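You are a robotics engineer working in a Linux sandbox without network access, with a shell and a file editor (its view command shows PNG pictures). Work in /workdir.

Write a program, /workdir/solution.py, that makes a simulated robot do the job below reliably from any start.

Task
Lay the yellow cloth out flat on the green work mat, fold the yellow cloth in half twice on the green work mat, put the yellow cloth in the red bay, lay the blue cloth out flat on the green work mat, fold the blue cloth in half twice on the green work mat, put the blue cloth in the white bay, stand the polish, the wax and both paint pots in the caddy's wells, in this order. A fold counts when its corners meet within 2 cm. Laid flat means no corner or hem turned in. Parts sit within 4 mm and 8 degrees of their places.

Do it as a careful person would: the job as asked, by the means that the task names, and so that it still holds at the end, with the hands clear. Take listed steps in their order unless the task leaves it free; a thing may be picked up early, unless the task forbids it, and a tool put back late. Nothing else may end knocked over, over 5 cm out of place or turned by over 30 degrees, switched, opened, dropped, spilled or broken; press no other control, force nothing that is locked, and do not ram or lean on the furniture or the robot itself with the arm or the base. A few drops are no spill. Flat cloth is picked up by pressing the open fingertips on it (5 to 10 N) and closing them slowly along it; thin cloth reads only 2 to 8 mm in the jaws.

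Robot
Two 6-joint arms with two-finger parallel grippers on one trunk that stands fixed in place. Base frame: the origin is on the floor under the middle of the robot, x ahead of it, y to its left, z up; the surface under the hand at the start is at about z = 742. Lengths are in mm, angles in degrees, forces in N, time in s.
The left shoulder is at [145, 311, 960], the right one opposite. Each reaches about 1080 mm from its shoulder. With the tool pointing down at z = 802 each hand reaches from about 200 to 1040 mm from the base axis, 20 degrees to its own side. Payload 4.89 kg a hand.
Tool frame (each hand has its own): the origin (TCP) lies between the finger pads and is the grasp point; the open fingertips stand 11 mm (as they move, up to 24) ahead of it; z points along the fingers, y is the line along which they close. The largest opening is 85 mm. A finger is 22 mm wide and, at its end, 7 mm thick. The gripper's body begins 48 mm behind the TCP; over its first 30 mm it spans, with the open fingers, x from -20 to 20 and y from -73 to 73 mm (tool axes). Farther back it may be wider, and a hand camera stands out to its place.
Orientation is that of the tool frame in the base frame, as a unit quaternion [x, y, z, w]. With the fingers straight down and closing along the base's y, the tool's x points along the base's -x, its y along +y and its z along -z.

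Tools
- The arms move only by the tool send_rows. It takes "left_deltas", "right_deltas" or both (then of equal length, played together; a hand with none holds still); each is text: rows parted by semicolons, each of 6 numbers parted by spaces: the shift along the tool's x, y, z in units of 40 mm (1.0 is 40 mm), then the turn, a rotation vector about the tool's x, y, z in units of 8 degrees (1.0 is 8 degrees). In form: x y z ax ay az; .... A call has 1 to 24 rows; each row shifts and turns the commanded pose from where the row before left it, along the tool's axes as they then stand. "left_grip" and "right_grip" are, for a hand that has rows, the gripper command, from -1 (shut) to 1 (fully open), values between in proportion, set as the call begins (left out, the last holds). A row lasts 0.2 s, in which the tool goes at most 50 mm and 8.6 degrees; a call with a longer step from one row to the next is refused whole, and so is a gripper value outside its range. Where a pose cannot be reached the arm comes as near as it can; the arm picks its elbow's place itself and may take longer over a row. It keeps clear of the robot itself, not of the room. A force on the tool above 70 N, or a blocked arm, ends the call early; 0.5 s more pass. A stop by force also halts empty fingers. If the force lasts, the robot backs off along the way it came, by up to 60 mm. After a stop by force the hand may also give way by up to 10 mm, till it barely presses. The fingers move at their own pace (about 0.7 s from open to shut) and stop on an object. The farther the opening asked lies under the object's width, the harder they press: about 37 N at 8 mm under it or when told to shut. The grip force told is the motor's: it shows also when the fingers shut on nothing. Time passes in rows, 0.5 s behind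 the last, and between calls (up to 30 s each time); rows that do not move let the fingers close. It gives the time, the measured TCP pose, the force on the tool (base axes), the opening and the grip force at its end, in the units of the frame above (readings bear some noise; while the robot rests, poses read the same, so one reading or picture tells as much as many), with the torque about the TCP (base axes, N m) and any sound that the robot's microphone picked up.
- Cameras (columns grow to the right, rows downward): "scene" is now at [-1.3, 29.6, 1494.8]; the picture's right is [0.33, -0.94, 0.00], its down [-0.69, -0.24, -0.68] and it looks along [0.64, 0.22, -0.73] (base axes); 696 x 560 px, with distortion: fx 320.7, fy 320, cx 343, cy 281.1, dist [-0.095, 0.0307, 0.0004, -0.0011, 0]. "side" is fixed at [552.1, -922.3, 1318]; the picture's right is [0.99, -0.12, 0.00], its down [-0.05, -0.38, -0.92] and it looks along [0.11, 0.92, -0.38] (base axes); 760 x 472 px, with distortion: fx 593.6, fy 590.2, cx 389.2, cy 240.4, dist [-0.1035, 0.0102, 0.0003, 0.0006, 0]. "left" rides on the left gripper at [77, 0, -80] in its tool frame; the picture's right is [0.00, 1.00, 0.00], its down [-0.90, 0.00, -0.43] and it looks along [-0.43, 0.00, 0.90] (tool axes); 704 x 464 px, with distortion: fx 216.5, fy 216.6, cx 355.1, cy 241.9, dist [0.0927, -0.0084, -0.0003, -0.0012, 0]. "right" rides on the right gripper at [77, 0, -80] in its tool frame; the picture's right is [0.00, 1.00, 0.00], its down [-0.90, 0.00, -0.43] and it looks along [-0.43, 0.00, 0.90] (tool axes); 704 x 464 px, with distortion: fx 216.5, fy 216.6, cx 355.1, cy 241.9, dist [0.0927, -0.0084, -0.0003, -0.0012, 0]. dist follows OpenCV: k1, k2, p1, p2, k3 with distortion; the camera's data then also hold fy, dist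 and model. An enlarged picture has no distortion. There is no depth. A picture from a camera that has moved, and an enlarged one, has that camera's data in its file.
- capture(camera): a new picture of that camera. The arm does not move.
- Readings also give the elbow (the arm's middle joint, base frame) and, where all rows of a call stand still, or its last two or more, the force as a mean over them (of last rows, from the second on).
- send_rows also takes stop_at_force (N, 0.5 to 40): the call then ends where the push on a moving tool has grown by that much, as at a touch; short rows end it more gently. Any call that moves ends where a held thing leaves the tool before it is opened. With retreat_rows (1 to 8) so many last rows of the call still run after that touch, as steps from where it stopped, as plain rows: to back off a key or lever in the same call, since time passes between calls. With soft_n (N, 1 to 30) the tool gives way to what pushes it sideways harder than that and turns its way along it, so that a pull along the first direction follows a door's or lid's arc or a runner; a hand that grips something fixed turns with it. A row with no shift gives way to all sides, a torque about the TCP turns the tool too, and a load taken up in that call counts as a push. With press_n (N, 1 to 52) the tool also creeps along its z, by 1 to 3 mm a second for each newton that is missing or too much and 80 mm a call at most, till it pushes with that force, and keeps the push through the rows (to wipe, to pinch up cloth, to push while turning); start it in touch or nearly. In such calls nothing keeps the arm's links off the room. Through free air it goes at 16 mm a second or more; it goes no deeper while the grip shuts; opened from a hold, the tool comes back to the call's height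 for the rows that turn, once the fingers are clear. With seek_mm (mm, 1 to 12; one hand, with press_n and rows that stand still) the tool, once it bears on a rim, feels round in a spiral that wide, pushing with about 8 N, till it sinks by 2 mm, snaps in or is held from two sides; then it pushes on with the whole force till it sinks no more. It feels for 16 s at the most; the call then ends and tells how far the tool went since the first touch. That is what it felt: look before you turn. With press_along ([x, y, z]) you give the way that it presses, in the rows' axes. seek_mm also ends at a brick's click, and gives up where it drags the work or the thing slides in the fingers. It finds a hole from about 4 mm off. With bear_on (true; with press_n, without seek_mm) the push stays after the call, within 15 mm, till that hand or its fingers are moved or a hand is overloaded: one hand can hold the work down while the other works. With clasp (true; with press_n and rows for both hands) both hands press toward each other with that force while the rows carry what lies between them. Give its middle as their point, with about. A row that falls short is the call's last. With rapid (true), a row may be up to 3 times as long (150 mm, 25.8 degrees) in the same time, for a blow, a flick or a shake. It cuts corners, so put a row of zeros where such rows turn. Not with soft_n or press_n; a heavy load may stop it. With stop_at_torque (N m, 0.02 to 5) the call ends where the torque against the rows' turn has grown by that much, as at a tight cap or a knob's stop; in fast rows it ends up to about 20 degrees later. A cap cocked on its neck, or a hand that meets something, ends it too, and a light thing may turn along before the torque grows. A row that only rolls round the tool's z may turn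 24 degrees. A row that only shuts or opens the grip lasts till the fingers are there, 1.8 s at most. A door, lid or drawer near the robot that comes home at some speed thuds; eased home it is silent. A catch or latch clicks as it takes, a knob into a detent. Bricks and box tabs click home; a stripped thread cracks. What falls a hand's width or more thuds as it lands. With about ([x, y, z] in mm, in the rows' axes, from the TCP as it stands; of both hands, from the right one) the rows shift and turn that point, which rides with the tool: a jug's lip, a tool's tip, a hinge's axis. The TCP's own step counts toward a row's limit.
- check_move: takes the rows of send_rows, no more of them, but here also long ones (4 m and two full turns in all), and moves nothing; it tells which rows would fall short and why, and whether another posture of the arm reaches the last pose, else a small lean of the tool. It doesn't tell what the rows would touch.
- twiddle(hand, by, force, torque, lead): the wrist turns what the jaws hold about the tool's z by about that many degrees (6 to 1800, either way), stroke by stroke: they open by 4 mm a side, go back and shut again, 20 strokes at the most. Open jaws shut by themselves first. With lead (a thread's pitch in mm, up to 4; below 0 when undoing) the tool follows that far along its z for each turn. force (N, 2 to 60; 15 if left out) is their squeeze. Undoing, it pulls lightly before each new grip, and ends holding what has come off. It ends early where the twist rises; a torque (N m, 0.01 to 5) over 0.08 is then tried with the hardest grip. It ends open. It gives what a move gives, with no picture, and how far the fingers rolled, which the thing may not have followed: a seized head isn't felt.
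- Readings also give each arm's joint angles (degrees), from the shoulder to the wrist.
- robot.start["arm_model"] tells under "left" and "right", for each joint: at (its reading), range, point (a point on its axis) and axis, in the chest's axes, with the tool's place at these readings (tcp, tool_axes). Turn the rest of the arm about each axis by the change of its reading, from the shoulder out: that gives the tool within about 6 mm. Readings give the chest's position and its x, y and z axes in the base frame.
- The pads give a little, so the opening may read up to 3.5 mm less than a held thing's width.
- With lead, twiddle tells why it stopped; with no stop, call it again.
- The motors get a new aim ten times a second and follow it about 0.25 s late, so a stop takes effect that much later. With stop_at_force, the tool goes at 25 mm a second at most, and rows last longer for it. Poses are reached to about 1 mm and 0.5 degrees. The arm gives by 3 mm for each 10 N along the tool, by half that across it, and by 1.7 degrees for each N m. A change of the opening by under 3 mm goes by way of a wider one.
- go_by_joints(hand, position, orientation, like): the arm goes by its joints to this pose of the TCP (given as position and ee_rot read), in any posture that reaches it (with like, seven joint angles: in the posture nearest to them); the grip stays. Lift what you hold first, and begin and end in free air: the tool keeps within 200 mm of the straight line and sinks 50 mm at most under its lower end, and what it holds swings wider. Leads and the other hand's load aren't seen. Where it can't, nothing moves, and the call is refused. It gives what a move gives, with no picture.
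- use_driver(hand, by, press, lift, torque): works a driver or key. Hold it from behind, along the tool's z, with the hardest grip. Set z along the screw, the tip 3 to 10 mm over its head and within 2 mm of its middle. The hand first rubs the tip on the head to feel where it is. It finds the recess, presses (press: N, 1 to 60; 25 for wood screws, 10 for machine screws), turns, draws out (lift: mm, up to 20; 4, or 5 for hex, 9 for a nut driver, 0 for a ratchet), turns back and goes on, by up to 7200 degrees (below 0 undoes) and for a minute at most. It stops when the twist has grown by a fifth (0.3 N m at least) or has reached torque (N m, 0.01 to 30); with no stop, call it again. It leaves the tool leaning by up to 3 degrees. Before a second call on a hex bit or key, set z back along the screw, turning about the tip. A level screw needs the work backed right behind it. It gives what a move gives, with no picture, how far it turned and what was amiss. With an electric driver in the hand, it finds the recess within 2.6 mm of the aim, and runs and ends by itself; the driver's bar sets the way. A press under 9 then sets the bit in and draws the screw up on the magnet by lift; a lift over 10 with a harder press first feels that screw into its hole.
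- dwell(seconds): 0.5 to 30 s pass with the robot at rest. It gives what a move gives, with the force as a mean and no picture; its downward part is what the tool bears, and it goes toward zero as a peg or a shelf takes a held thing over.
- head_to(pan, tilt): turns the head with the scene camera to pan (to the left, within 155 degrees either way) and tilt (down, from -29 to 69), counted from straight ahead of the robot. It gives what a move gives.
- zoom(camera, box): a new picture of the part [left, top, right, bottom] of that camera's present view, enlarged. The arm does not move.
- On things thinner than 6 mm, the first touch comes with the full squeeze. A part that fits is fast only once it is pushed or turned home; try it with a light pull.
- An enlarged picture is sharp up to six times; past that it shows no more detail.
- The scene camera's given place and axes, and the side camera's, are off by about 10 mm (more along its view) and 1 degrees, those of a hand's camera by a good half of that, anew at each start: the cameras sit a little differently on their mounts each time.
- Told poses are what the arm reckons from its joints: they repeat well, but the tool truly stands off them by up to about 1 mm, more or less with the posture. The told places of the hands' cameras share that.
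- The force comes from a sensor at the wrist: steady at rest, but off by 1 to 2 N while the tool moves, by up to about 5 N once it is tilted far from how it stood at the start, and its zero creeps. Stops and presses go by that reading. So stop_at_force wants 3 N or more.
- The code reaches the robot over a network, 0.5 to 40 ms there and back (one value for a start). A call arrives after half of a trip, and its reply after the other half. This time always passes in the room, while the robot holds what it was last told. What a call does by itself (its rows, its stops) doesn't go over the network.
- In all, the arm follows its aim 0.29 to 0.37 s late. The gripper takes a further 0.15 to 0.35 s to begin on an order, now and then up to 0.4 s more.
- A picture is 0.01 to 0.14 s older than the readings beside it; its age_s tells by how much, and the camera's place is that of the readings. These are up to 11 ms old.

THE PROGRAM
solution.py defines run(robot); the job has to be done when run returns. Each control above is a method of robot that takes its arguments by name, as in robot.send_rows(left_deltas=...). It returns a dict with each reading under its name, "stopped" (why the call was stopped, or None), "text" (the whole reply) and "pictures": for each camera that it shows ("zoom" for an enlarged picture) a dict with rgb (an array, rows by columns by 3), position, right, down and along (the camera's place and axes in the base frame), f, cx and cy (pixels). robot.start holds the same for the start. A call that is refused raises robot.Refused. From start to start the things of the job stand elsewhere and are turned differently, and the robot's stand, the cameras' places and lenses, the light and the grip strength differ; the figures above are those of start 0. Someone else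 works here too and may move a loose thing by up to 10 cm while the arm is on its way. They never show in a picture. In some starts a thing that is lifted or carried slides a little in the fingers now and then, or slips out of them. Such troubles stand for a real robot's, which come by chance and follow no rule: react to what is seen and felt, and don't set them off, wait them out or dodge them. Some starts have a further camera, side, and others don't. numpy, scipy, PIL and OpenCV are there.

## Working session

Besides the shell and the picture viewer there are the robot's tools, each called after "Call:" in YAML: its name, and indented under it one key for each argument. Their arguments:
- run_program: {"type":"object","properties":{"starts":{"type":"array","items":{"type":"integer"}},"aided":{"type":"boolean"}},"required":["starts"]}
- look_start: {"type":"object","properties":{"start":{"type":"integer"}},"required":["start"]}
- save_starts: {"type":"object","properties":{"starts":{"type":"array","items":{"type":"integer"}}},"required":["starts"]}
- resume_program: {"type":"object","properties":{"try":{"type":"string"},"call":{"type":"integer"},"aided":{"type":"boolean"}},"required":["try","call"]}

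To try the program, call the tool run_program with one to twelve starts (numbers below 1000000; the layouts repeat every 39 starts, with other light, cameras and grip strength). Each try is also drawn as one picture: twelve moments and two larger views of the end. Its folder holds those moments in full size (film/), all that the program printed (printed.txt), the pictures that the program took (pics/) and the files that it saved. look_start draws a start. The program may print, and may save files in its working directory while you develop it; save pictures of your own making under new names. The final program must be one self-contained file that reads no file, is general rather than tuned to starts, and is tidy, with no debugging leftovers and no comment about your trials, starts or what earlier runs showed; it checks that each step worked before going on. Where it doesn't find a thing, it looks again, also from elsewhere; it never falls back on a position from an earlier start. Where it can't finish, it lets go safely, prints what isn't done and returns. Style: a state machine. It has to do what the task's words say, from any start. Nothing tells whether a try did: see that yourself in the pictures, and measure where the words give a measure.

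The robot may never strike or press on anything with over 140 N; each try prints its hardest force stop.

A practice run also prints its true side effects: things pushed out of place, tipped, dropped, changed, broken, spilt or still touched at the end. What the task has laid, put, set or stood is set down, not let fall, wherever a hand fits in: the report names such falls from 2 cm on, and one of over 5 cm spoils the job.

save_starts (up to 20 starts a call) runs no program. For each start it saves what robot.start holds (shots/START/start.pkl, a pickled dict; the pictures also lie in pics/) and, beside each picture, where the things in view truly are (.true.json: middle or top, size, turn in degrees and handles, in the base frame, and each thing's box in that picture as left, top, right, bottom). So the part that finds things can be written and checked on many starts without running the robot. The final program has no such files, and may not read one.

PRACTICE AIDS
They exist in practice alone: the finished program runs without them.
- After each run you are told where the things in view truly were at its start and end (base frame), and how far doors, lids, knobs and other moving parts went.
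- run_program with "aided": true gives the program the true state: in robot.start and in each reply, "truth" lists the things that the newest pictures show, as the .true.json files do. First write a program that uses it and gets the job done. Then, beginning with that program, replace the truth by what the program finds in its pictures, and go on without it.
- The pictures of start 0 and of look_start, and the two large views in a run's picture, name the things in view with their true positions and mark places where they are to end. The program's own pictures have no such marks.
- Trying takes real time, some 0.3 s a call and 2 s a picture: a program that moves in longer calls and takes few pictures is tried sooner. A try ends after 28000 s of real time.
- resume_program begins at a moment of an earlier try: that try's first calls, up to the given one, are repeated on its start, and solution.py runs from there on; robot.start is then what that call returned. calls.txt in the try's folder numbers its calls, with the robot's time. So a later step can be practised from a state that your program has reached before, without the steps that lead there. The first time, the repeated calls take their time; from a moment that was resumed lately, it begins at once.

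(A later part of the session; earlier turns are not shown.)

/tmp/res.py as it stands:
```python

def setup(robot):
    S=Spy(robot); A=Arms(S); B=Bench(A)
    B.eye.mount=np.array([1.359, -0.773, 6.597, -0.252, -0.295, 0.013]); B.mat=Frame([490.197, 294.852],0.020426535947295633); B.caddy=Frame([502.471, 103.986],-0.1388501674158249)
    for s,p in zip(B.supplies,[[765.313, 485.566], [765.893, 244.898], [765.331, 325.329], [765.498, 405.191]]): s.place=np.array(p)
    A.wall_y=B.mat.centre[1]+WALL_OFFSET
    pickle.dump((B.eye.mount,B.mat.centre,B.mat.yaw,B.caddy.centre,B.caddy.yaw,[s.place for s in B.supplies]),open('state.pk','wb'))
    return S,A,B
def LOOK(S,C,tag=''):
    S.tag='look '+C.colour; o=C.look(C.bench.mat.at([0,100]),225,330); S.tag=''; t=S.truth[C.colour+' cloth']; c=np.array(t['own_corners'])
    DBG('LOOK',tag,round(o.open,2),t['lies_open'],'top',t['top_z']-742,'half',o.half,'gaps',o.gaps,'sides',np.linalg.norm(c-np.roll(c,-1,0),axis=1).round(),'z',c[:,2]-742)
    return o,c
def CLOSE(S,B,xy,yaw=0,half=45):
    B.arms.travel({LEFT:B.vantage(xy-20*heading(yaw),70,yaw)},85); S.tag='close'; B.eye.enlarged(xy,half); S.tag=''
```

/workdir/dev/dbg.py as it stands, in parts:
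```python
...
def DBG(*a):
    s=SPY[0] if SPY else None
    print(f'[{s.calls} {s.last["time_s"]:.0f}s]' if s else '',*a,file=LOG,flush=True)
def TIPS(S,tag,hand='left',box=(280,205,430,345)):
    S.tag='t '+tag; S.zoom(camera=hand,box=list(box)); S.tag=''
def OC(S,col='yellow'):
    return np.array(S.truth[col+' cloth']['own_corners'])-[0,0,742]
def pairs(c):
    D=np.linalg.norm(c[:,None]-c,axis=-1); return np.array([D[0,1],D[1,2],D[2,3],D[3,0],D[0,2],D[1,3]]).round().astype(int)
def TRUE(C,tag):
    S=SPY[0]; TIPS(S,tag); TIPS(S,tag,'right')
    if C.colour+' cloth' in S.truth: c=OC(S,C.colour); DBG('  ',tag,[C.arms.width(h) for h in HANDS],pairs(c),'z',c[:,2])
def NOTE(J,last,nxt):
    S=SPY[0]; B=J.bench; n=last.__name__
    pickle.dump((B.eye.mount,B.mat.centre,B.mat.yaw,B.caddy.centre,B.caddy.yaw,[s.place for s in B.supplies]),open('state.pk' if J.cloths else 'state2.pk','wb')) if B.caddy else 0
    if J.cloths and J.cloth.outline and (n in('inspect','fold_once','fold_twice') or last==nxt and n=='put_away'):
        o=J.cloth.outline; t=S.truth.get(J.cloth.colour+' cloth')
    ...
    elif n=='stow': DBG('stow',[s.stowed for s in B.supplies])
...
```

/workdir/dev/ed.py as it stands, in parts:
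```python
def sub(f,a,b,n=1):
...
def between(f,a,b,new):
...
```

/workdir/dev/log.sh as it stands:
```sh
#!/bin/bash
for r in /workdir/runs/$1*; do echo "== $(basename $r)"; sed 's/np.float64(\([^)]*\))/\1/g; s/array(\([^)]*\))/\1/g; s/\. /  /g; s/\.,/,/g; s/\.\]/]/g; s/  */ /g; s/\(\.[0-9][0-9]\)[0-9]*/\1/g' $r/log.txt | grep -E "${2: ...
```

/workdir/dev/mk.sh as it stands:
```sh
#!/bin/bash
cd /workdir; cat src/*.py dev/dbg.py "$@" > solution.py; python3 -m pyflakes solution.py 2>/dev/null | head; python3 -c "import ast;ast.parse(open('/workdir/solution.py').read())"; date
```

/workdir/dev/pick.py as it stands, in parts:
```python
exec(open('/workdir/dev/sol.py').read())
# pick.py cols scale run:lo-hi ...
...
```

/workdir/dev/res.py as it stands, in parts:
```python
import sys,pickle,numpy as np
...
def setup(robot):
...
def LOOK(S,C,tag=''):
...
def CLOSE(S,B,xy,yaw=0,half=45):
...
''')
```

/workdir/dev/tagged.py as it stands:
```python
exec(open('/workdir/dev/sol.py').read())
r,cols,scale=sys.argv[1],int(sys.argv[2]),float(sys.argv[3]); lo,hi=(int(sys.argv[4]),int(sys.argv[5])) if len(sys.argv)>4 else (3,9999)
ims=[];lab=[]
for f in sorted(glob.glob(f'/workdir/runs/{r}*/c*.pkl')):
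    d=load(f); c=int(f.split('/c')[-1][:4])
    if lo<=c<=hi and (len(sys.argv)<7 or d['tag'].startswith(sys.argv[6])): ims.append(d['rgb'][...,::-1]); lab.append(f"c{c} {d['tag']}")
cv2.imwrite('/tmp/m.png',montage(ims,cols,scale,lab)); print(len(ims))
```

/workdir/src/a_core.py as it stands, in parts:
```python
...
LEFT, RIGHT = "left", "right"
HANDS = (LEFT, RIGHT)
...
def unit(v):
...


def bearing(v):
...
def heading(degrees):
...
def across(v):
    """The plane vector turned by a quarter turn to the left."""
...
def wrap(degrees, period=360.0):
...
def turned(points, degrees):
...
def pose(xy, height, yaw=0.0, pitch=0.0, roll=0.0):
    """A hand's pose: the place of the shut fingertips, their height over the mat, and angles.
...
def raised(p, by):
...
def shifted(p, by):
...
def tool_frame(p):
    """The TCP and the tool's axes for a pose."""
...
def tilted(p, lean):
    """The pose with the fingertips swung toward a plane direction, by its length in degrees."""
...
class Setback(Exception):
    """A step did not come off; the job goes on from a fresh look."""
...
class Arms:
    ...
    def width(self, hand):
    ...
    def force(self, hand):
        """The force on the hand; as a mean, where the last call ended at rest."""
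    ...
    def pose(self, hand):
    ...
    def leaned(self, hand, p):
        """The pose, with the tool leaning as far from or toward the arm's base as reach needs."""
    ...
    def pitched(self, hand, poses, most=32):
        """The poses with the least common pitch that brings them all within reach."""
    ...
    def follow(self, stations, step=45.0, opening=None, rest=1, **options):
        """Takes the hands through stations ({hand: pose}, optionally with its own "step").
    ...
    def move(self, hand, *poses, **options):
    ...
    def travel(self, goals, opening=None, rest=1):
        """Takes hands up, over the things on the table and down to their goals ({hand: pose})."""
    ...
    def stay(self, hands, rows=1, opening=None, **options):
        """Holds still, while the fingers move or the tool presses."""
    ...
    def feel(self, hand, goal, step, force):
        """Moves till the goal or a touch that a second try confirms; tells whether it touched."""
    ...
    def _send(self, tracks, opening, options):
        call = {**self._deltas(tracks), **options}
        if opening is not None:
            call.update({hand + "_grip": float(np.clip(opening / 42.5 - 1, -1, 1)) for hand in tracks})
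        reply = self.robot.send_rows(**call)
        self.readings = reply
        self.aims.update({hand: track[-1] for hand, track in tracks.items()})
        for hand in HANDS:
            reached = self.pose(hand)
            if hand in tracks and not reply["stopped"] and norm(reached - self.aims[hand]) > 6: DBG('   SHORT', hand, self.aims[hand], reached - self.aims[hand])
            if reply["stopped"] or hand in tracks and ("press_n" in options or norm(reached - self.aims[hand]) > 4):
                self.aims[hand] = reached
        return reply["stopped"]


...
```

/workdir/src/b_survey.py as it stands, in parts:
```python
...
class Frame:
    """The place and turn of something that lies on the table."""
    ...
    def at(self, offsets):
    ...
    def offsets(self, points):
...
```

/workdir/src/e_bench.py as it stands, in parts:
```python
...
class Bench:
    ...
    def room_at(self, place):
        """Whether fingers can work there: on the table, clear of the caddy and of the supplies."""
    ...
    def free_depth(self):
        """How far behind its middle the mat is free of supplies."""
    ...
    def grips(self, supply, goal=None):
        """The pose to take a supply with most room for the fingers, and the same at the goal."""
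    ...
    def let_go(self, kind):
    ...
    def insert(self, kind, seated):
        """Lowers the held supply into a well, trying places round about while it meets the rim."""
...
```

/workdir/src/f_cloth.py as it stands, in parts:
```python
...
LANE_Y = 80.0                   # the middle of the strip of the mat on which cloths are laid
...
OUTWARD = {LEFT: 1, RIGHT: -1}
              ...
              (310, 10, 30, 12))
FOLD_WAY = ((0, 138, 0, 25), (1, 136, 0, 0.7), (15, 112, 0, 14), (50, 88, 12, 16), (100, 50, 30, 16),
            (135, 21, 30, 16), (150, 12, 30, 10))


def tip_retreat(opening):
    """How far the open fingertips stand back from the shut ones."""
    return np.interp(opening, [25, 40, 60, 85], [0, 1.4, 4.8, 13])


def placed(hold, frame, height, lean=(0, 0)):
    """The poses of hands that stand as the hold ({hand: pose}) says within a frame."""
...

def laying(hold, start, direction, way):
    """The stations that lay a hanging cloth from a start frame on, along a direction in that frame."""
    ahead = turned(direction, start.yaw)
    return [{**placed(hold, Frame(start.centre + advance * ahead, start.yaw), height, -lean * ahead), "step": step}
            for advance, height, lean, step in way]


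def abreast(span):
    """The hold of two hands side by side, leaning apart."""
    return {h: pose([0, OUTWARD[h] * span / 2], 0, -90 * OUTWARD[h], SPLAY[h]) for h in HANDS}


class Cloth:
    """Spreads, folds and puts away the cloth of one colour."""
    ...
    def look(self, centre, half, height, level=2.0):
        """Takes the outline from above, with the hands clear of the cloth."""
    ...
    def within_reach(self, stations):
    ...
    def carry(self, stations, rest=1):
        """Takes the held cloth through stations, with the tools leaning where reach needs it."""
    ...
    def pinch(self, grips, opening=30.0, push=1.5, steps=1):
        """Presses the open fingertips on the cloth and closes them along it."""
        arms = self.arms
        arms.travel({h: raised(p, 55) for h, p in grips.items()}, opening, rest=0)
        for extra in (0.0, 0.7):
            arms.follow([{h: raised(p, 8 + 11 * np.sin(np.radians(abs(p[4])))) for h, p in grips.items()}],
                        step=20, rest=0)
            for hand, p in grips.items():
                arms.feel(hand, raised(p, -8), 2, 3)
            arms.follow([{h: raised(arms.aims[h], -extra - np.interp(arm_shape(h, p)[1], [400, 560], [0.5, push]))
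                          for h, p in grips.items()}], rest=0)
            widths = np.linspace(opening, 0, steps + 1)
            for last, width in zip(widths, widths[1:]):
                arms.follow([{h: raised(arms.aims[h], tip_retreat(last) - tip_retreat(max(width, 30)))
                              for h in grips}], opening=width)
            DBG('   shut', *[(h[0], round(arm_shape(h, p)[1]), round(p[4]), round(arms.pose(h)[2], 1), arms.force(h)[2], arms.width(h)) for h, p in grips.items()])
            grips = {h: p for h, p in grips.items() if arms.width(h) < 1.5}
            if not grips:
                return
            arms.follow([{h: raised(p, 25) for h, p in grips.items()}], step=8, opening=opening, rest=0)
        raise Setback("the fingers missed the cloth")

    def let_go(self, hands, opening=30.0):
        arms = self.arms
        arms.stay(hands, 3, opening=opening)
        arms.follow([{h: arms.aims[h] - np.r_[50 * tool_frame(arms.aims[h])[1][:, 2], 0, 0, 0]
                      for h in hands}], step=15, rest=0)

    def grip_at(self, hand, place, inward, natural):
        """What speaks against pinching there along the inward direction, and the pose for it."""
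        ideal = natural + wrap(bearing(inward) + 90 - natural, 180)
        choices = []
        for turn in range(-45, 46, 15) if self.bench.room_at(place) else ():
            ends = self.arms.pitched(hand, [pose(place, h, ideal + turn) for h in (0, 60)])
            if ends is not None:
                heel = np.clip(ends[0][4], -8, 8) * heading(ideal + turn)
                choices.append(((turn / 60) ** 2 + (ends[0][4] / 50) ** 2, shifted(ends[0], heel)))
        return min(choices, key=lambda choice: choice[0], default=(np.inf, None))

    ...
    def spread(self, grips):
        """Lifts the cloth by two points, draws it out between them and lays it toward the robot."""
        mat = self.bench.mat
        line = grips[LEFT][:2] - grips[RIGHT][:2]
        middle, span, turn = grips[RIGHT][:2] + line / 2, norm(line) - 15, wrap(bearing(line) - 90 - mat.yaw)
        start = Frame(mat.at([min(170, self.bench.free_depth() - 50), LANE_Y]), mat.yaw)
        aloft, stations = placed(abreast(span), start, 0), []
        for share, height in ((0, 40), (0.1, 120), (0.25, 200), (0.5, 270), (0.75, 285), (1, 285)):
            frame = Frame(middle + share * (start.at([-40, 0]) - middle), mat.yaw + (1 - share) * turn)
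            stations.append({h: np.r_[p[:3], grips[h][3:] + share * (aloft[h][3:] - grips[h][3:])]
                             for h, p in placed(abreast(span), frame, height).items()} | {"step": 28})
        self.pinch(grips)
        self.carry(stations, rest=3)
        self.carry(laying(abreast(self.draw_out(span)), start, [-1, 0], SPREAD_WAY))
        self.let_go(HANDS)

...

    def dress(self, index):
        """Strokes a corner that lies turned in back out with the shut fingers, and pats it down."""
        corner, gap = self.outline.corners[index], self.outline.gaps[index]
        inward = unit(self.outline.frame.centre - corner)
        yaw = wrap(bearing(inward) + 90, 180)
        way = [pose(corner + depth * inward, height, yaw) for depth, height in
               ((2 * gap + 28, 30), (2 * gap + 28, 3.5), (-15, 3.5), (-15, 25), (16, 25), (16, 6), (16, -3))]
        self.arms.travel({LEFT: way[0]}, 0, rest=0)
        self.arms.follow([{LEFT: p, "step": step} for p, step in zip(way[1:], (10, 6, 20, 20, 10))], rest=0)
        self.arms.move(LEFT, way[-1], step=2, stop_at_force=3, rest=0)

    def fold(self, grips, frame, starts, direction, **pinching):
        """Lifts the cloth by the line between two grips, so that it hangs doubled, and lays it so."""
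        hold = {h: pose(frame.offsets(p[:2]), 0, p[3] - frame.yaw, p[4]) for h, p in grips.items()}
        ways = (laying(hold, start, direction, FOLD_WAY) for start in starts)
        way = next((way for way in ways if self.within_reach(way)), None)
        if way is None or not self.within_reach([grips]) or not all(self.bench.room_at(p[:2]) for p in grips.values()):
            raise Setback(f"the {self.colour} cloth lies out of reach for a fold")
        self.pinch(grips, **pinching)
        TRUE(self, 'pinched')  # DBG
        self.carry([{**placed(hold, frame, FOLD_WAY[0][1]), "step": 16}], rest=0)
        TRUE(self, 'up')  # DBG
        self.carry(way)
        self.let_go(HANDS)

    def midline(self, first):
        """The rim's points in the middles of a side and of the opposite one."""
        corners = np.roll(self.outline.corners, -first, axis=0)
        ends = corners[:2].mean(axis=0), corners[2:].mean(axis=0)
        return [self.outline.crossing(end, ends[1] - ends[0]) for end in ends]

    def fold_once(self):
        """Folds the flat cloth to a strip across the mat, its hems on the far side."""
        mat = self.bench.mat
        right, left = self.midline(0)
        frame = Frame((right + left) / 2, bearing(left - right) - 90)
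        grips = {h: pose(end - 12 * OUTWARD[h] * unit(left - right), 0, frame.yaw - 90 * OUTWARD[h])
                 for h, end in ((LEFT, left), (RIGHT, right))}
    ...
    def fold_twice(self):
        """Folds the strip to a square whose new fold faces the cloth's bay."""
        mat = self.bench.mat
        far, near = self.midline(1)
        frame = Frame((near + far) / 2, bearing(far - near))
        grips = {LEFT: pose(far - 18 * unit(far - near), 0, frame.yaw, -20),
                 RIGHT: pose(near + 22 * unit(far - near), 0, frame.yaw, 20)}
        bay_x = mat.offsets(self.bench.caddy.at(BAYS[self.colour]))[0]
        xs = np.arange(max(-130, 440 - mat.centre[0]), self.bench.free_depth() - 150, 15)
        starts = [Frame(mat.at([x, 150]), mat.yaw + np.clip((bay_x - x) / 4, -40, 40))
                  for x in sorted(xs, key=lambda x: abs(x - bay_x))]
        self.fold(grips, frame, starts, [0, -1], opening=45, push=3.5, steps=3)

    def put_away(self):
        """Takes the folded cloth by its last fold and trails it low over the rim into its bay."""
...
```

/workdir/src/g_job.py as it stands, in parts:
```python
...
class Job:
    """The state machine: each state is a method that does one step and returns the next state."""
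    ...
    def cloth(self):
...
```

View /tmp/m.png

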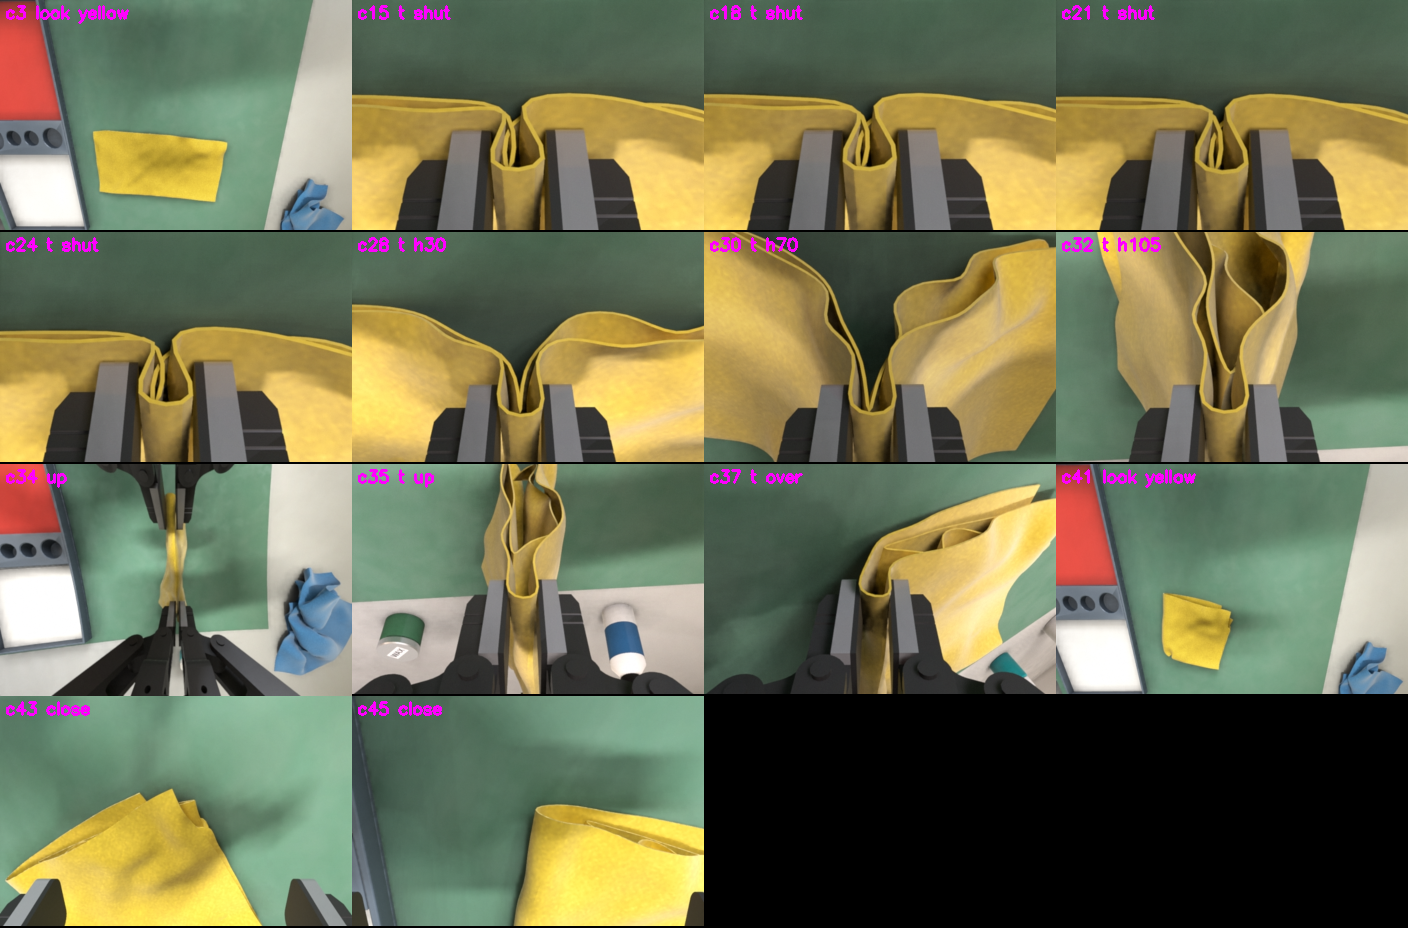

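```bash
cd /workdir && dev/log.sh 037 'pinched|  up| up |fold_once >|fold_twice >' 150; dev/log.sh 037 'shut' | grep -oE "[0-9.]+\)" | tr -d ')' | sort -n | uniq -c | awk '{printf "%s:%s ",$2,$1}'
```

```text
== 037_start10
[146 258s] pinched [2.0, 1.7] [220 250 217 245 330 331] z [ 1 10 1 14]
[149 261s] up [2.0, 1.7] [ 17 245 22 238 242 242] z [29 31 25 31]
[155 275s] Y fold_once > fold_twice 0.52 [125 260 130 256] [1 6 9 2] T 0.5 [ 8 251 10 242 243 250]
[167 296s] pinched [6.7, 2.9] [ 14 219 10 204 206 217] z [ 1 1 5 14]
[170 298s] up [6.4, 2.9] [19 2 23 24 19 23] z [32 16 16 34]
[176 312s] Y fold_twice > unfold 0.27 [125 136 134 131] [ 2 2 12 2] T 0.27 [22 2 12 20 23 13]
[243 458s] pinched [2.0, 2.0] [245 218 253 222 330 334] z [ 1 14 1 4]
[246 460s] up [2.0, 2.0] [242 18 244 9 237 249] z [24 31 24 25]
[252 474s] Y fold_once > fold_twice 0.52 [129 259 129 253] [3 2 3 2] T 0.5 [250 8 247 4 243 254]
[264 495s] pinched [3.2, 2.9] [219 22 201 2 199 221] z [6 1 5 7]
[267 497s] up [2.9, 2.9] [36 44 34 12 22 37] z [29 5 32 30]
[273 511s] Y fold_twice > unfold 0.28 [123 158 134 127] [ 3 0 30 0] T 0.27 [31 36 12 4 9 27]
[391 771s] pinched [1.7, 3.5] [206 238 222 243 331 312] z [12 1 6 7]
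[394 774s] up [1.7, 2.0] [ 14 237 38 240 246 232] z [36 38 18 44]
[400 788s] Y fold_once > fold_twice 0.50 [114 256 129 258] [ 4 0 11 6] T 0.48 [ 8 239 20 241 244 236]
[412 808s] pinched [7.5, 4.9] [ 2 215 25 202 217 201] z [14 12 3 9]
[415 811s] up [7.5, 2.0] [17 18 28 42 32 31] z [25 25 15 39]
[421 825s] Y fold_twice > unfold 0.26 [121 144 128 119] [ 3 11 5 4] T 0.25 [ 5 18 28 28 21 24]
== 037_start12
== 037_start2
[135 253s] pinched [2.4, 1.9] [220 247 222 252 338 329] z [ 1 11 11 1]
[138 256s] up [2.4, 1.9] [ 39 234 8 245 249 230] z [28 41 26 23]
[144 271s] Y fold_once > fold_twice 0.52 [132 259 129 250] [10 9 4 1] T 0.51 [ 35 236 5 249 249 237]
[157 294s] pinched [1.9, 2.9] [ 49 206 4 201 203 204] z [1 0 1 1]
[160 297s] up [1.9, 2.9] [72 33 27 38 61 51] z [34 1 8 26]
[166 312s] Y fold_twice > unfold 0.29 [132 98 184 154] [10 8 1 53] T 0.28 [81 26 31 32 62 49]
== 037_start3
[123 214s] pinched [2.1, 2.3] [249 223 248 225 334 335] z [12 1 9 1]
[126 216s] up [2.1, 2.3] [245 27 244 8 246 245] z [24 28 25 23]
[131 229s] Y fold_once > fold_twice 0.52 [127 251 127 256] [4 3 0 2] T 0.53 [247 5 248 8 248 247]
[143 251s] pinched [8.1, 6.4] [193 10 213 13 202 205] z [8 5 1 5]
[146 253s] up [2.1, 2.1] [ 44 84 111 76 124 82] z [39 32 1 3]
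[151 266s] Y fold_twice > unfold 0.34 [131 185 162 132] [13 15 53 1] T 0.33 [ 17 116 89 91 133 82]
== 037_start37
[131 247s] pinched [2.5, 2.5] [228 239 217 251 337 325] z [ 1 9 15 4]
[134 250s] up [2.5, 2.5] [ 11 237 29 244 245 238] z [21 27 31 26]
[139 262s] Y fold_once > fold_twice 0.52 [126 260 129 255] [10 6 2 4] T 0.49 [ 9 249 10 249 257 241]
[151 280s] pinched [8.1, 2.5] [ 7 221 16 214 228 207] z [1 1 1 7]
[154 282s] up [8.1, 2.5] [25 5 45 37 20 48] z [19 6 9 38]
[159 295s] Y fold_twice > unfold 0.28 [127 155 132 128] [ 5 2 26 0] T 0.28 [38 9 49 23 29 57]
== 037_start7
0.0:10 0.7:1 0.8:1 1.2:1 1.3:1 1.4:1 1.6:19 1.7:59 1.9:9 2.0:40 2.1:5 2.3:12 2.4:5 2.5:6 2.8:1 2.9:5 3.2:4 3.3:2 3.5:1 4.9:1 5.9:1 6.0:1 6.4:1 6.7:1 7.5:1 8.1:2 8.8:1 
```

```bash
cd /workdir && cat > dev/e22.py <<'E'
ret=lambda w:np.interp(w,[25,40,60,85],[0,1.4,4.8,13])
def wide2(S,A,g,op,n,push):
    A.travel({h:raised(p,55) for h,p in g.items()},op,rest=0); A.follow([{h:raised(p,14) for h,p in g.items()}],rest=0)
    for h,p in g.items(): A.feel(h,raised(p,-15),2,3)
    A.follow([{h:raised(A.aims[h],-push[h]) for h in g}],rest=0); last=op
    for w in np.linspace(op,0,n+1)[1:]:
        A.follow([{h:raised(A.aims[h],ret(last)-ret(w)) for h in g}],opening=w,rest=1); last=w
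    TIPS(S,'shut',RIGHT,(305,215,405,315)); DBG('shut',[A.width(h) for h in g],OC(S).ravel())
def run(robot):
    S,A,B=setup(robot); C=Cloth(B,'yellow')
    o,c=LOOK(S,C); f=heading(o.frame.yaw+90); s=-across(f); yaw=o.frame.yaw
    O,N=C.midline(1); DBG(N,O,yaw)
    g={RIGHT:pose(N+24*s,0,yaw,20),LEFT:pose(O-22*s,0,yaw,-20)}
    wide2(S,A,g,45,3,{RIGHT:4.5,LEFT:2})
    def st(way): return [{**{h:tilted(pose(g[h][:2]-x*f+max(0,-x)*.6*s,hh,g[h][3],g[h][4]),tr*30*f) for h in g},"step":12} for x,hh,tr in way]
    box=(285,205,425,365)
    for k in range(2):
        A.follow(st(((0,25,0),)),rest=1)
        for h in g:
            A.stay([h],1,opening=16); A.move(h,raised(g[h],7),step=8); A.stay([h],1,opening=0)
        TIPS(S,'deep',RIGHT,box); TIPS(S,'deepL',LEFT,box); DBG('deep',[A.width(h) for h in g],OC(S).ravel())
    for hh in (60,105): A.follow(st(((0,hh,0),)),rest=1); TIPS(S,f'h{hh}',RIGHT,box); DBG(hh,[A.width(h) for h in g],OC(S).ravel())
    A.stay(HANDS,4)
    A.follow(st([(x,hh,tr) for x,hh,tr in ((10,85,0),(35,60,0.6),(65,32,1.2),(85,18,1.4))]),rest=1); DBG('over',*[(A.width(h),A.force(h),A.pose(h)) for h in g]); TIPS(S,'over',RIGHT); DBG(OC(S).ravel())
    C.let_go(list(g),20)
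    o,c=LOOK(S,C,'fold2'); DBG(OC(S).ravel(),pairs(OC(S)))
    CLOSE(S,B,c[1,:2],-45,60); CLOSE(S,B,o.frame.centre-60*s-60*f,0,60)
E
dev/mk.sh /tmp/res.py dev/e22.py
```

```text
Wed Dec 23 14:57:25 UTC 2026
```

Call:
resume_program:
  try: "028_start12"
  call: 127
  aided: true

```text
start 12: the program ran to its end; ended at 307 s after 47 calls; force stops 0; side effects: none; picture: runs/042_start12/film.png
truly, at the start (base frame, mm): yellow cloth middle [425.0, 711.0, 754.0], its own corners [[379.0, 789.0, 741.0], [395.0, 702.0, 741.0], [444.0, 616.0, 741.0], [548.0, 722.0, 744.0]], 32% lying open; green work mat top [490.0, 295.0, 742.0], turned -90.0 degrees; red bay top [389.0, 103.0, 746.0], turned -90.0 degrees; blue cloth middle [694.0, 679.0, 755.0], its own corners [[597.0, 716.0, 749.0], [680.0, 655.0, 741.0], [820.0, 611.0, 741.0], [679.0, 782.0, 745.0]], 38% lying open; white bay top [617.0, 103.0, 746.0], turned -90.0 degrees; polish bottle middle [427.0, 443.0, 786.0], turned 62.0 degrees; wax tin middle [425.0, 355.0, 760.0], turned 136.0 degrees; paint pot middle [649.0, 417.0, 762.0], turned -49.0 degrees; paint pot middle [522.0, 295.0, 762.0], turned -166.0 degrees; polishing caddy middle [503.0, 103.0, 752.0], turned -90.0 degrees; instruction sheet middle [385.0, -150.0, 750.0], its own corners [[273.0, -87.0, 750.0], [288.0, -235.0, 750.0], [497.0, -213.0, 750.0], [482.0, -66.0, 750.0]], 100% lying open
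truly, at the end (base frame, mm): yellow cloth middle [559.0, 295.0, 752.0], its own corners [[513.0, 357.0, 751.0], [539.0, 338.0, 748.0], [501.0, 365.0, 744.0], [518.0, 334.0, 743.0]], 25% lying open; green work mat top [490.0, 295.0, 742.0], turned -90.0 degrees; red bay top [389.0, 103.0, 746.0], turned -90.0 degrees; blue cloth middle [694.0, 679.0, 755.0], its own corners [[597.0, 716.0, 749.0], [680.0, 655.0, 741.0], [820.0, 611.0, 741.0], [679.0, 782.0, 745.0]], 38% lying open; white bay top [617.0, 103.0, 746.0], turned -90.0 degrees; polish bottle middle [765.0, 485.0, 784.0], turned 62.0 degrees; wax tin middle [766.0, 245.0, 758.0], turned 136.0 degrees; paint pot middle [766.0, 405.0, 760.0], turned -49.0 degrees; paint pot middle [766.0, 325.0, 760.0], turned -166.0 degrees; polishing caddy middle [503.0, 103.0, 752.0], turned -90.0 degrees; instruction sheet middle [385.0, -150.0, 750.0], its own corners [[273.0, -87.0, 750.0], [288.0, -235.0, 750.0], [497.0, -213.0, 750.0], [482.0, -66.0, 750.0]], 100% lying open; parts scale tare button middle [579.0, -305.0, 769.0], slid to -0.0 (shut 0.0, open 2.0); parts scale middle [665.0, -250.0, 759.0], turned -90.0 degrees; art brush middle [650.0, -392.0, 755.0], turned -1.0 degrees; art brush middle [665.0, -420.0, 755.0], turned 2.0 degrees
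truly, parts that move: parts scale tare button slides from 0 (shut) to 2 (open) mm: -0 at the start, -0 to -0 on the way, -0 at the end
```

```bash
cd /workdir; dev/log.sh 042; rm -f /tmp/m.png; python3 dev/tagged.py 042_start12 4 0.5
```

```text
== 042_start12
[3 240s] LOOK 0.53 0.5 top 12.0 half [ 66.3 132 ] gaps [4.4 2 1.9 1.8] sides [233 36 248 13] z [1 1 6 2]
[3 240s] [498.2 364.2] [627.2 356 ] -5.04
[14 261s] shut [9.5, 7.5] [493 252 1 534 447 1 516 474 10 492 265 2]
[23 276s] deep [3.7, 3.1] [502 251 1 536 443 1 510 465 6 501 263 2]
[32 286s] deep [3.1, 2.4] [507 263 2 539 433 1 508 452 6 505 276 2]
[34 288s] 60 [2.7, 2.4] [505 286 1 539 405 2 505 422 1 505 300 2]
[36 290s] 105 [2.7, 2.4] [511 346 1 537 353 23 505 377 16 515 352 13]
[38 294s] over (2.7, [ 0.1, -0.9, 0.5], [513.9, 277.6, 19.1, -18.6, 14.9, 43.5]) (2.4, [-1.4, 1.4, -1.6], [598.5, 272.9, 18.3, 8.4, -14.3, 43.6])
[39 294s] [513 357 9 539 338 6 500 366 1 518 334 1]
[43 302s] LOOK fold2 0.28 0.25 top 27.0 half [70.1 67.8] gaps [2.8 6.1 4.2 1.7] sides [32 47 35 25] z [9 6 2 1]
[43 302s] [513 357 9 539 338 6 501 365 2 518 334 1] [32 47 35 25 16 22]
12
```

View /tmp/m.png

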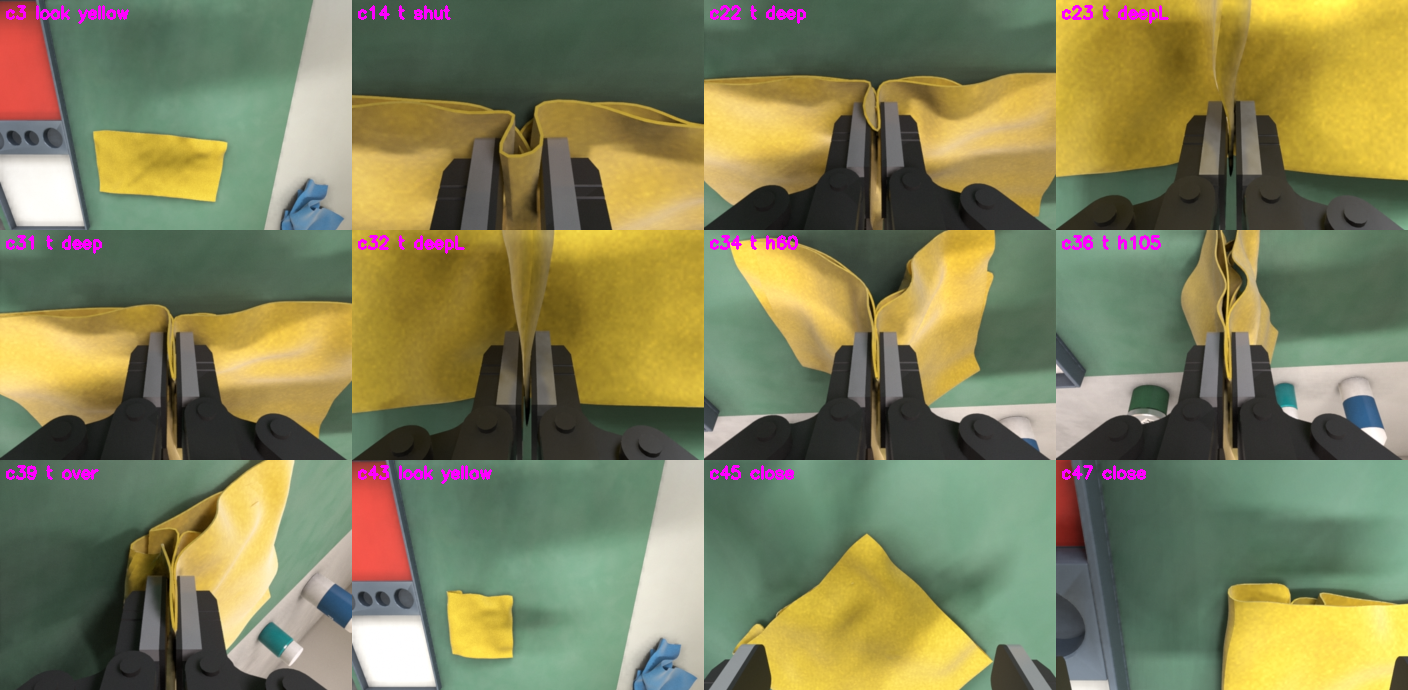

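```bash
cd /workdir; dev/log.sh 037 'TEXT' 260 | sort | uniq | head -12; dev/log.sh 037 'SHORT' 120 | head -24; cat dev/ed.py; cat /tmp/opt.py
```

```text
== 037_start10
== 037_start12
== 037_start2
== 037_start3
== 037_start37
== 037_start7
[107 186s] TEXT ["left hand out of reach, approached as far as the arm can: row 24 (row 24: the arm would meet the robot's body; short by 8.0 mm and 1.0 degrees)"]
[108 187s] TEXT ["left hand out of reach, approached as far as the arm can: row 1 (row 1: the arm would meet the robot's body; short by 20.0 mm and 2.0 degrees)"]
[152 277s] TEXT ["left hand out of reach, approached as far as the arm can: row 1 (row 1: the arm would meet the robot's body; short by 20.0 mm and 2.0 degrees)"]
[168 314s] TEXT ["left hand out of reach, approached as far as the arm can: row 24 (row 24: the arm would meet the robot's body; short by 4.0 mm and 0.0 degrees)"]
[169 314s] TEXT ["left hand out of reach, approached as far as the arm can: row 1 (row 1: the arm would meet the robot's body; short by 20.0 mm and 2.0 degrees)"]
[185 349s] TEXT ["left hand out of reach, approached as far as the arm can: row 24 (row 24: the arm would meet the robot's body; short by 14.0 mm and 1.0 degrees)"]
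== 037_start10
[86 144s] SHORT left [427.5 431.5 52.3 -97.7 16.1 28.4] [ 23.8 -14.2 -39.1 0.1 -0.2 0.5]
[86 144s] SHORT right [426.5 112.2 49.2 103.1 21.5 -32.5] [ 16.4 14.6 -28.5 -0.1 -0.4 0.2]
== 037_start12
[91 153s] SHORT left [350.2 493.5 10 -97.6 13 30.9] [59.1 -0.6 41.2 0.9 0.4 -3 ]
[91 153s] SHORT right [350.5 255.9 10 103.2 21.5 -32.5] [39.2 -0.3 25.8 -0.1 -0.1 0.3]
[107 186s] SHORT left [405.2 485.7 47.1 -97 13.2 28.7] [ 4.5 1.8 4.9 -0.1 -0.1 -1.2]
[108 187s] SHORT left [350.2 485.6 10 -97.6 13 30.9] [59.7 1.5 42 0.4 0.2 -3.5]
[108 187s] SHORT right [350.5 263.8 10 103.2 21.5 -32.5] [39.1 -1.9 26.6 0.1 -0.2 0.6]
[152 277s] SHORT left [350.2 497.7 10 -97.6 13 30.9] [55.5 0.9 40 0.4 -0.2 -2.8]
[152 277s] SHORT right [350.5 251.6 10 103.2 21.5 -32.5] [39.5 -0.4 26 -0.1 -0.3 0.3]
[169 314s] SHORT left [350.2 499 10 -97.6 13 30.9] [58 0.6 39 0.7 0.1 -2.9]
[169 314s] SHORT right [350.5 250.4 10 103.2 21.5 -32.5] [39.8 0.5 24.1 -0.1 0.4 -0.3]
[185 349s] SHORT left [405.2 470.3 47.1 -97 13.2 28.7] [10.2 1.3 8.2 0.2 0 -1.8]
[186 350s] SHORT left [350.2 470.3 10 -97.6 13 30.9] [65.2 1 45.3 0.6 -0.1 -3.7]
[186 350s] SHORT right [350.4 279.1 10 103.2 21.5 -32.5] [38.6 -1.2 26.3 -0.2 -0.2 0.6]
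[188 353s] SHORT left [393.9 483.9 98.7 -97 12.9 27.2] [ 20.9 -11.7 -42.3 0 0 0 ]
[188 353s] SHORT right [366.7 256.9 75.9 103 21.3 -31.9] [ 16.2 15.9 -30.1 0 0 0 ]
[226 430s] SHORT left [405.2 475.5 47.1 -97 13.2 28.7] [ 9 1.8 8.1 0.3 -0.4 -1.5]
[227 431s] SHORT left [350.2 475.4 10 -97.6 13 30.9] [64.2 1.4 45.1 0.7 0.2 -3.6]
[227 431s] SHORT right [350.4 274 10 103.2 21.5 -32.5] [39.4 -0.2 26.1 -0 -0.1 0.4]
[284 544s] SHORT left [405.2 484.2 47.1 -97 13.2 28.7] [ 6.9 0.5 6.7 0.2 0.1 -1.2]
[285 545s] SHORT left [350.2 484.1 10 -97.6 13 30.9] [62.1 0.3 43.8 0.7 0.3 -3.4]
[285 545s] SHORT right [350.5 265.3 10 103.2 21.5 -32.5] [40.3 -0.7 25.6 0.2 0 -0.2]
def sub(f,a,b,n=1):
    f='/workdir/src/'+f if not f.startswith('/') else f
    s=open(f).read(); assert a in s,(f,a); open(f,'w').write(s.replace(a,b,n))
def between(f,a,b,new):
    f='/workdir/src/'+f if not f.startswith('/') else f
    s=open(f).read(); i=s.index(a); j=s.index(b,i+1) if b else len(s); open(f,'w').write(s[:i]+new+s[j:])
TMAX=800
```

```bash
cd /workdir && cat > /tmp/ed1.py <<'E'
import sys; sys.path.insert(0,'/workdir/dev')
from ed import *
F='f_cloth.py'
between(F,'FOLD_WAY = (','\n\ndef tip_retreat','''FOLD_WAY = ((0, 138, 0, 25), (1, 136, 0, 0.7), (15, 112, 0, 14), (50, 88, 12, 16), (100, 50, 30, 16),
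            (135, 21, 30, 16), (150, 12, 30, 10))
SECOND_FOLD_WAY = ((0, 130, 0, 25), (1, 128, 0, 0.7), (15, 106, 0, 14), (50, 82, 12, 16), (100, 46, 32, 16),
                   (130, 26, 40, 16), (145, 17, 40, 10))
WRIST_NEAR = 312.0              # a wrist nearer than this meets the trunk
''')
between(F,'def laying(','\n\ndef abreast','''def laying(hold, start, direction, way):
    """The stations that lay a hanging cloth from a start frame on, along a direction in that frame."""
    ahead, stations = turned(direction, start.yaw), []
    for advance, height, lean, step in way:
        place = start.centre + advance * ahead
        if ahead[0] < -0.7:
            lean = min(lean, np.degrees((place[0] - WRIST_NEAR) / 266))
        stations.append({**placed(hold, Frame(place, start.yaw), height, -lean * ahead), "step": step})
    return stations
''')
between(F,'    def let_go(','    def grip_at','''    def regrip(self, grips):
        """Lifts a pinched ridge a little and takes it deeper, till the pads squeeze all its layers."""
        arms, hands = self.arms, HANDS
        for _ in range(3):
            arms.follow([{h: raised(p, 25) for h, p in grips.items()}], step=12)
            for hand in hands:
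                arms.stay([hand], opening=16)
                arms.move(hand, raised(grips[hand], 7), step=8)
                arms.stay([hand], opening=0)
            TRUE(self, 'regrip')  # DBG
            if max(arms.width(h) for h in HANDS) < 4.5:
                return

    def let_go(self, hands, opening=30.0):
        """Opens the fingers, draws them back along themselves and lifts them."""
        arms = self.arms
        arms.stay(hands, 3, opening=opening)
        back = {h: arms.aims[h] - np.r_[tool_frame(arms.aims[h])[1][:, 2] * 30, 0, 0, 0] for h in hands}
        arms.follow([back, {h: raised(p, 25) for h, p in back.items()}], step=15, rest=0)

''')
sub(F,"start = Frame(mat.at([min(170, self.bench.free_depth() - 50), LANE_Y]), mat.yaw)",
      "farthest = min(np.clip(790 - mat.centre[0], 140, 205), self.bench.free_depth() - 45)\n        start = Frame(mat.at([farthest, LANE_Y]), mat.yaw)")
between(F,'    def dress(','    def midline','''    def dress(self, index):
        """Holds the cloth down, strokes a corner that lies turned in back out, and pats it."""
        arms, corner, gap = self.arms, self.outline.corners[index], self.outline.gaps[index]
        hand, helper = HANDS if index > 1 else HANDS[::-1]
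        inward = unit(self.outline.frame.centre - corner)
        yaw = wrap(bearing(inward), 180) - 90 * OUTWARD[hand]
        way = arms.pitched(hand, [pose(corner + depth * inward, height, yaw) for depth, height in (
            (2 * gap + 28, 35), (2 * gap + 28, 3.5), (-15, 3.5), (-15, 25), (16, 25), (16, 6), (16, -3))], 12)
        hold = arms.leaned(helper, shifted(abreast(0)[helper], corner + 240 * inward))
        if way is None or hold is None or not self.bench.room_at(corner):
            return
        way = [raised(p, 11 * np.sin(np.radians(abs(p[4])))) for p in way]
        arms.travel({hand: way[0], helper: raised(hold, 14)}, 0, rest=0)
        arms.feel(helper, raised(hold, -2), 2, 3)
        arms.follow([{hand: p, "step": step} for p, step in zip(way[1:], (10, 6, 20, 20, 10))], rest=0)
        arms.move(hand, way[-1], step=2, stop_at_force=3, rest=0)

    def fold(self, grips, frame, starts, direction, doubled=False):
        """Lifts the cloth by the line between two grips, so that it hangs folded, and lays it so."""
        course = SECOND_FOLD_WAY if doubled else FOLD_WAY
        hold = {h: pose(frame.offsets(p[:2]), 0, p[3] - frame.yaw, p[4]) for h, p in grips.items()}
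        ways = (laying(hold, start, direction, course) for start in starts)
        way = next((way for way in ways if self.within_reach(way)), None)
        if way is None or not self.within_reach([grips]) or not all(self.bench.room_at(p[:2]) for p in grips.values()):
            raise Setback(f"the {self.colour} cloth lies out of reach for a fold")
        if doubled:
            self.pinch(grips, opening=45, push=3.5, steps=3)
            TRUE(self, 'pinched')  # DBG
            self.regrip(grips)
        else:
            self.pinch(grips)
        self.carry([{**placed(hold, frame, course[0][1]), "step": 16}], rest=0)
        TRUE(self, 'up')  # DBG
        self.carry(way)
        self.let_go(HANDS, 20 if doubled else 30)

''')
sub(F,"pose(far - 18 * unit(far - near)","pose(far - 24 * unit(far - near)")
sub(F,"self.fold(grips, frame, starts, [0, -1], opening=45, push=3.5, steps=3)","self.fold(grips, frame, starts, [0, -1], doubled=True)")
sub(F,"arms, hands = self.arms, HANDS\n","arms = self.arms\n")
sub(F,"            for hand in hands:\n                arms.stay([hand], opening=16)","            for hand in HANDS:\n                arms.stay([hand], opening=16)")
E
python3 /tmp/ed1.py
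cat > dev/e23.py <<'E'
def run(robot):
    S,A,B=setup(robot)
    J=Job.__new__(Job); J.robot=S; J.arms=A; J.bench=B; J.cloths=[Cloth(B,'yellow'),Cloth(B,'blue')]; J.dressed=0
    J.cloth.look(B.mat.at([100,65]),190,260,4)
    n=J.fold_twice(); NOTE(J,J.fold_twice,n); DBG(OC(S).ravel())
    o=J.cloth.outline
    CLOSE(S,B,o.corners[2],-60,60); CLOSE(S,B,o.corners[1],90,60)
    J.put_away(); DBG(OC(S).ravel())
E
python3 dev/res.py 037_start3; dev/mk.sh /tmp/res.py dev/e23.py
```

```text
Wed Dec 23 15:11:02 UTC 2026
```

Call:
resume_program:
  try: "037_start3"
  call: 131
  aided: true

```text
start 3: the program ran to its end; ended at 325 s after 56 calls; force stops 0; side effects: none; picture: runs/043_start3/film.png
truly, at the start (base frame, mm): yellow cloth middle [577.0, 703.0, 756.0], its own corners [[480.0, 740.0, 741.0], [544.0, 689.0, 741.0], [641.0, 622.0, 741.0], [671.0, 777.0, 742.0]], 30% lying open; green work mat top [640.0, 245.0, 742.0], turned -90.0 degrees; red bay top [539.0, 53.0, 746.0], turned -90.0 degrees; blue cloth middle [812.0, 651.0, 760.0], its own corners [[738.0, 684.0, 742.0], [803.0, 614.0, 740.0], [829.0, 606.0, 799.0], [817.0, 724.0, 741.0]], 25% lying open; white bay top [767.0, 53.0, 746.0], turned -90.0 degrees; polish bottle middle [688.0, 466.0, 786.0], turned -144.0 degrees; wax tin middle [761.0, 314.0, 760.0], turned 63.0 degrees; paint pot middle [783.0, 449.0, 762.0], turned 24.0 degrees; paint pot middle [746.0, 232.0, 762.0], turned 134.0 degrees; polishing caddy middle [653.0, 53.0, 752.0], turned -90.0 degrees; instruction sheet middle [535.0, -200.0, 750.0], its own corners [[423.0, -138.0, 750.0], [438.0, -285.0, 750.0], [647.0, -263.0, 750.0], [632.0, -116.0, 750.0]], 100% lying open
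truly, at the end (base frame, mm): yellow cloth middle [525.0, 50.0, 751.0], its own corners [[590.0, 95.0, 754.0], [566.0, 123.0, 746.0], [571.0, 126.0, 756.0], [582.0, 103.0, 753.0]], 27% lying open; green work mat top [640.0, 245.0, 742.0], turned -90.0 degrees; red bay top [539.0, 53.0, 746.0], turned -90.0 degrees; blue cloth middle [812.0, 651.0, 760.0], its own corners [[738.0, 684.0, 742.0], [803.0, 614.0, 740.0], [829.0, 606.0, 799.0], [817.0, 724.0, 741.0]], 25% lying open; white bay top [767.0, 53.0, 746.0], turned -90.0 degrees; polish bottle middle [915.0, 434.0, 784.0], turned -144.0 degrees; wax tin middle [914.0, 274.0, 758.0], turned 62.0 degrees; paint pot middle [916.0, 354.0, 760.0], turned 24.0 degrees; paint pot middle [916.0, 194.0, 760.0], turned 134.0 degrees; polishing caddy middle [653.0, 53.0, 752.0], turned -90.0 degrees; instruction sheet middle [535.0, -200.0, 750.0], its own corners [[423.0, -138.0, 750.0], [438.0, -285.0, 750.0], [647.0, -263.0, 750.0], [632.0, -116.0, 750.0]], 100% lying open; parts scale tare button middle [729.0, -355.0, 769.0], slid to -0.0 (shut 0.0, open 2.0)
truly, parts that move: parts scale tare button slides from 0 (shut) to 2 (open) mm: -0 at the start, -0 to -0 on the way, -0 at the end; desk lamp switch slides from 0 (shut) to 2 (open) mm: -0 at the start, -0 to -0 on the way, -0 at the end
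```

```bash
cd /workdir; dev/log.sh 043; rm -f /tmp/m.png; python3 dev/tagged.py 043_start3 4 0.5
```

```text
== 043_start3
[14 252s] shut ('l', 576, -20, 6.4, 2.7, 0.0) ('r', 746, 20, 4.7, 7.6, 2.8)
[24 269s] shut ('l', 576, -20, 4.7, 11.8, 3.2)
[26 269s] pinched [3.2, 2.8] [186 15 214 21 198 202] z [11 3 1 6]
[35 280s] regrip [2.8, 3.2] [175 15 192 9 188 179] z [7 4 1 3]
[38 282s] up [2.8, 3.2] [61 26 26 30 52 31] z [45 28 11 34]
[43 296s] Y fold_twice > unfold 0.27 [119 148 152 111] [ 0 6 30 4] T 0.26 [46 37 29 12 40 37]
[43 296s] [596 328 8 551 333 1 574 361 6 588 336 5]
[50 311s] loop 2.8
[56 324s] Y put_away > put_away 0.27 [123 146 141 124] [ 0 6 21 4] T 0.27 [38 12 26 11 36 27]
[56 324s] [590 95 12 566 123 4 571 126 14 582 103 11]
11
```

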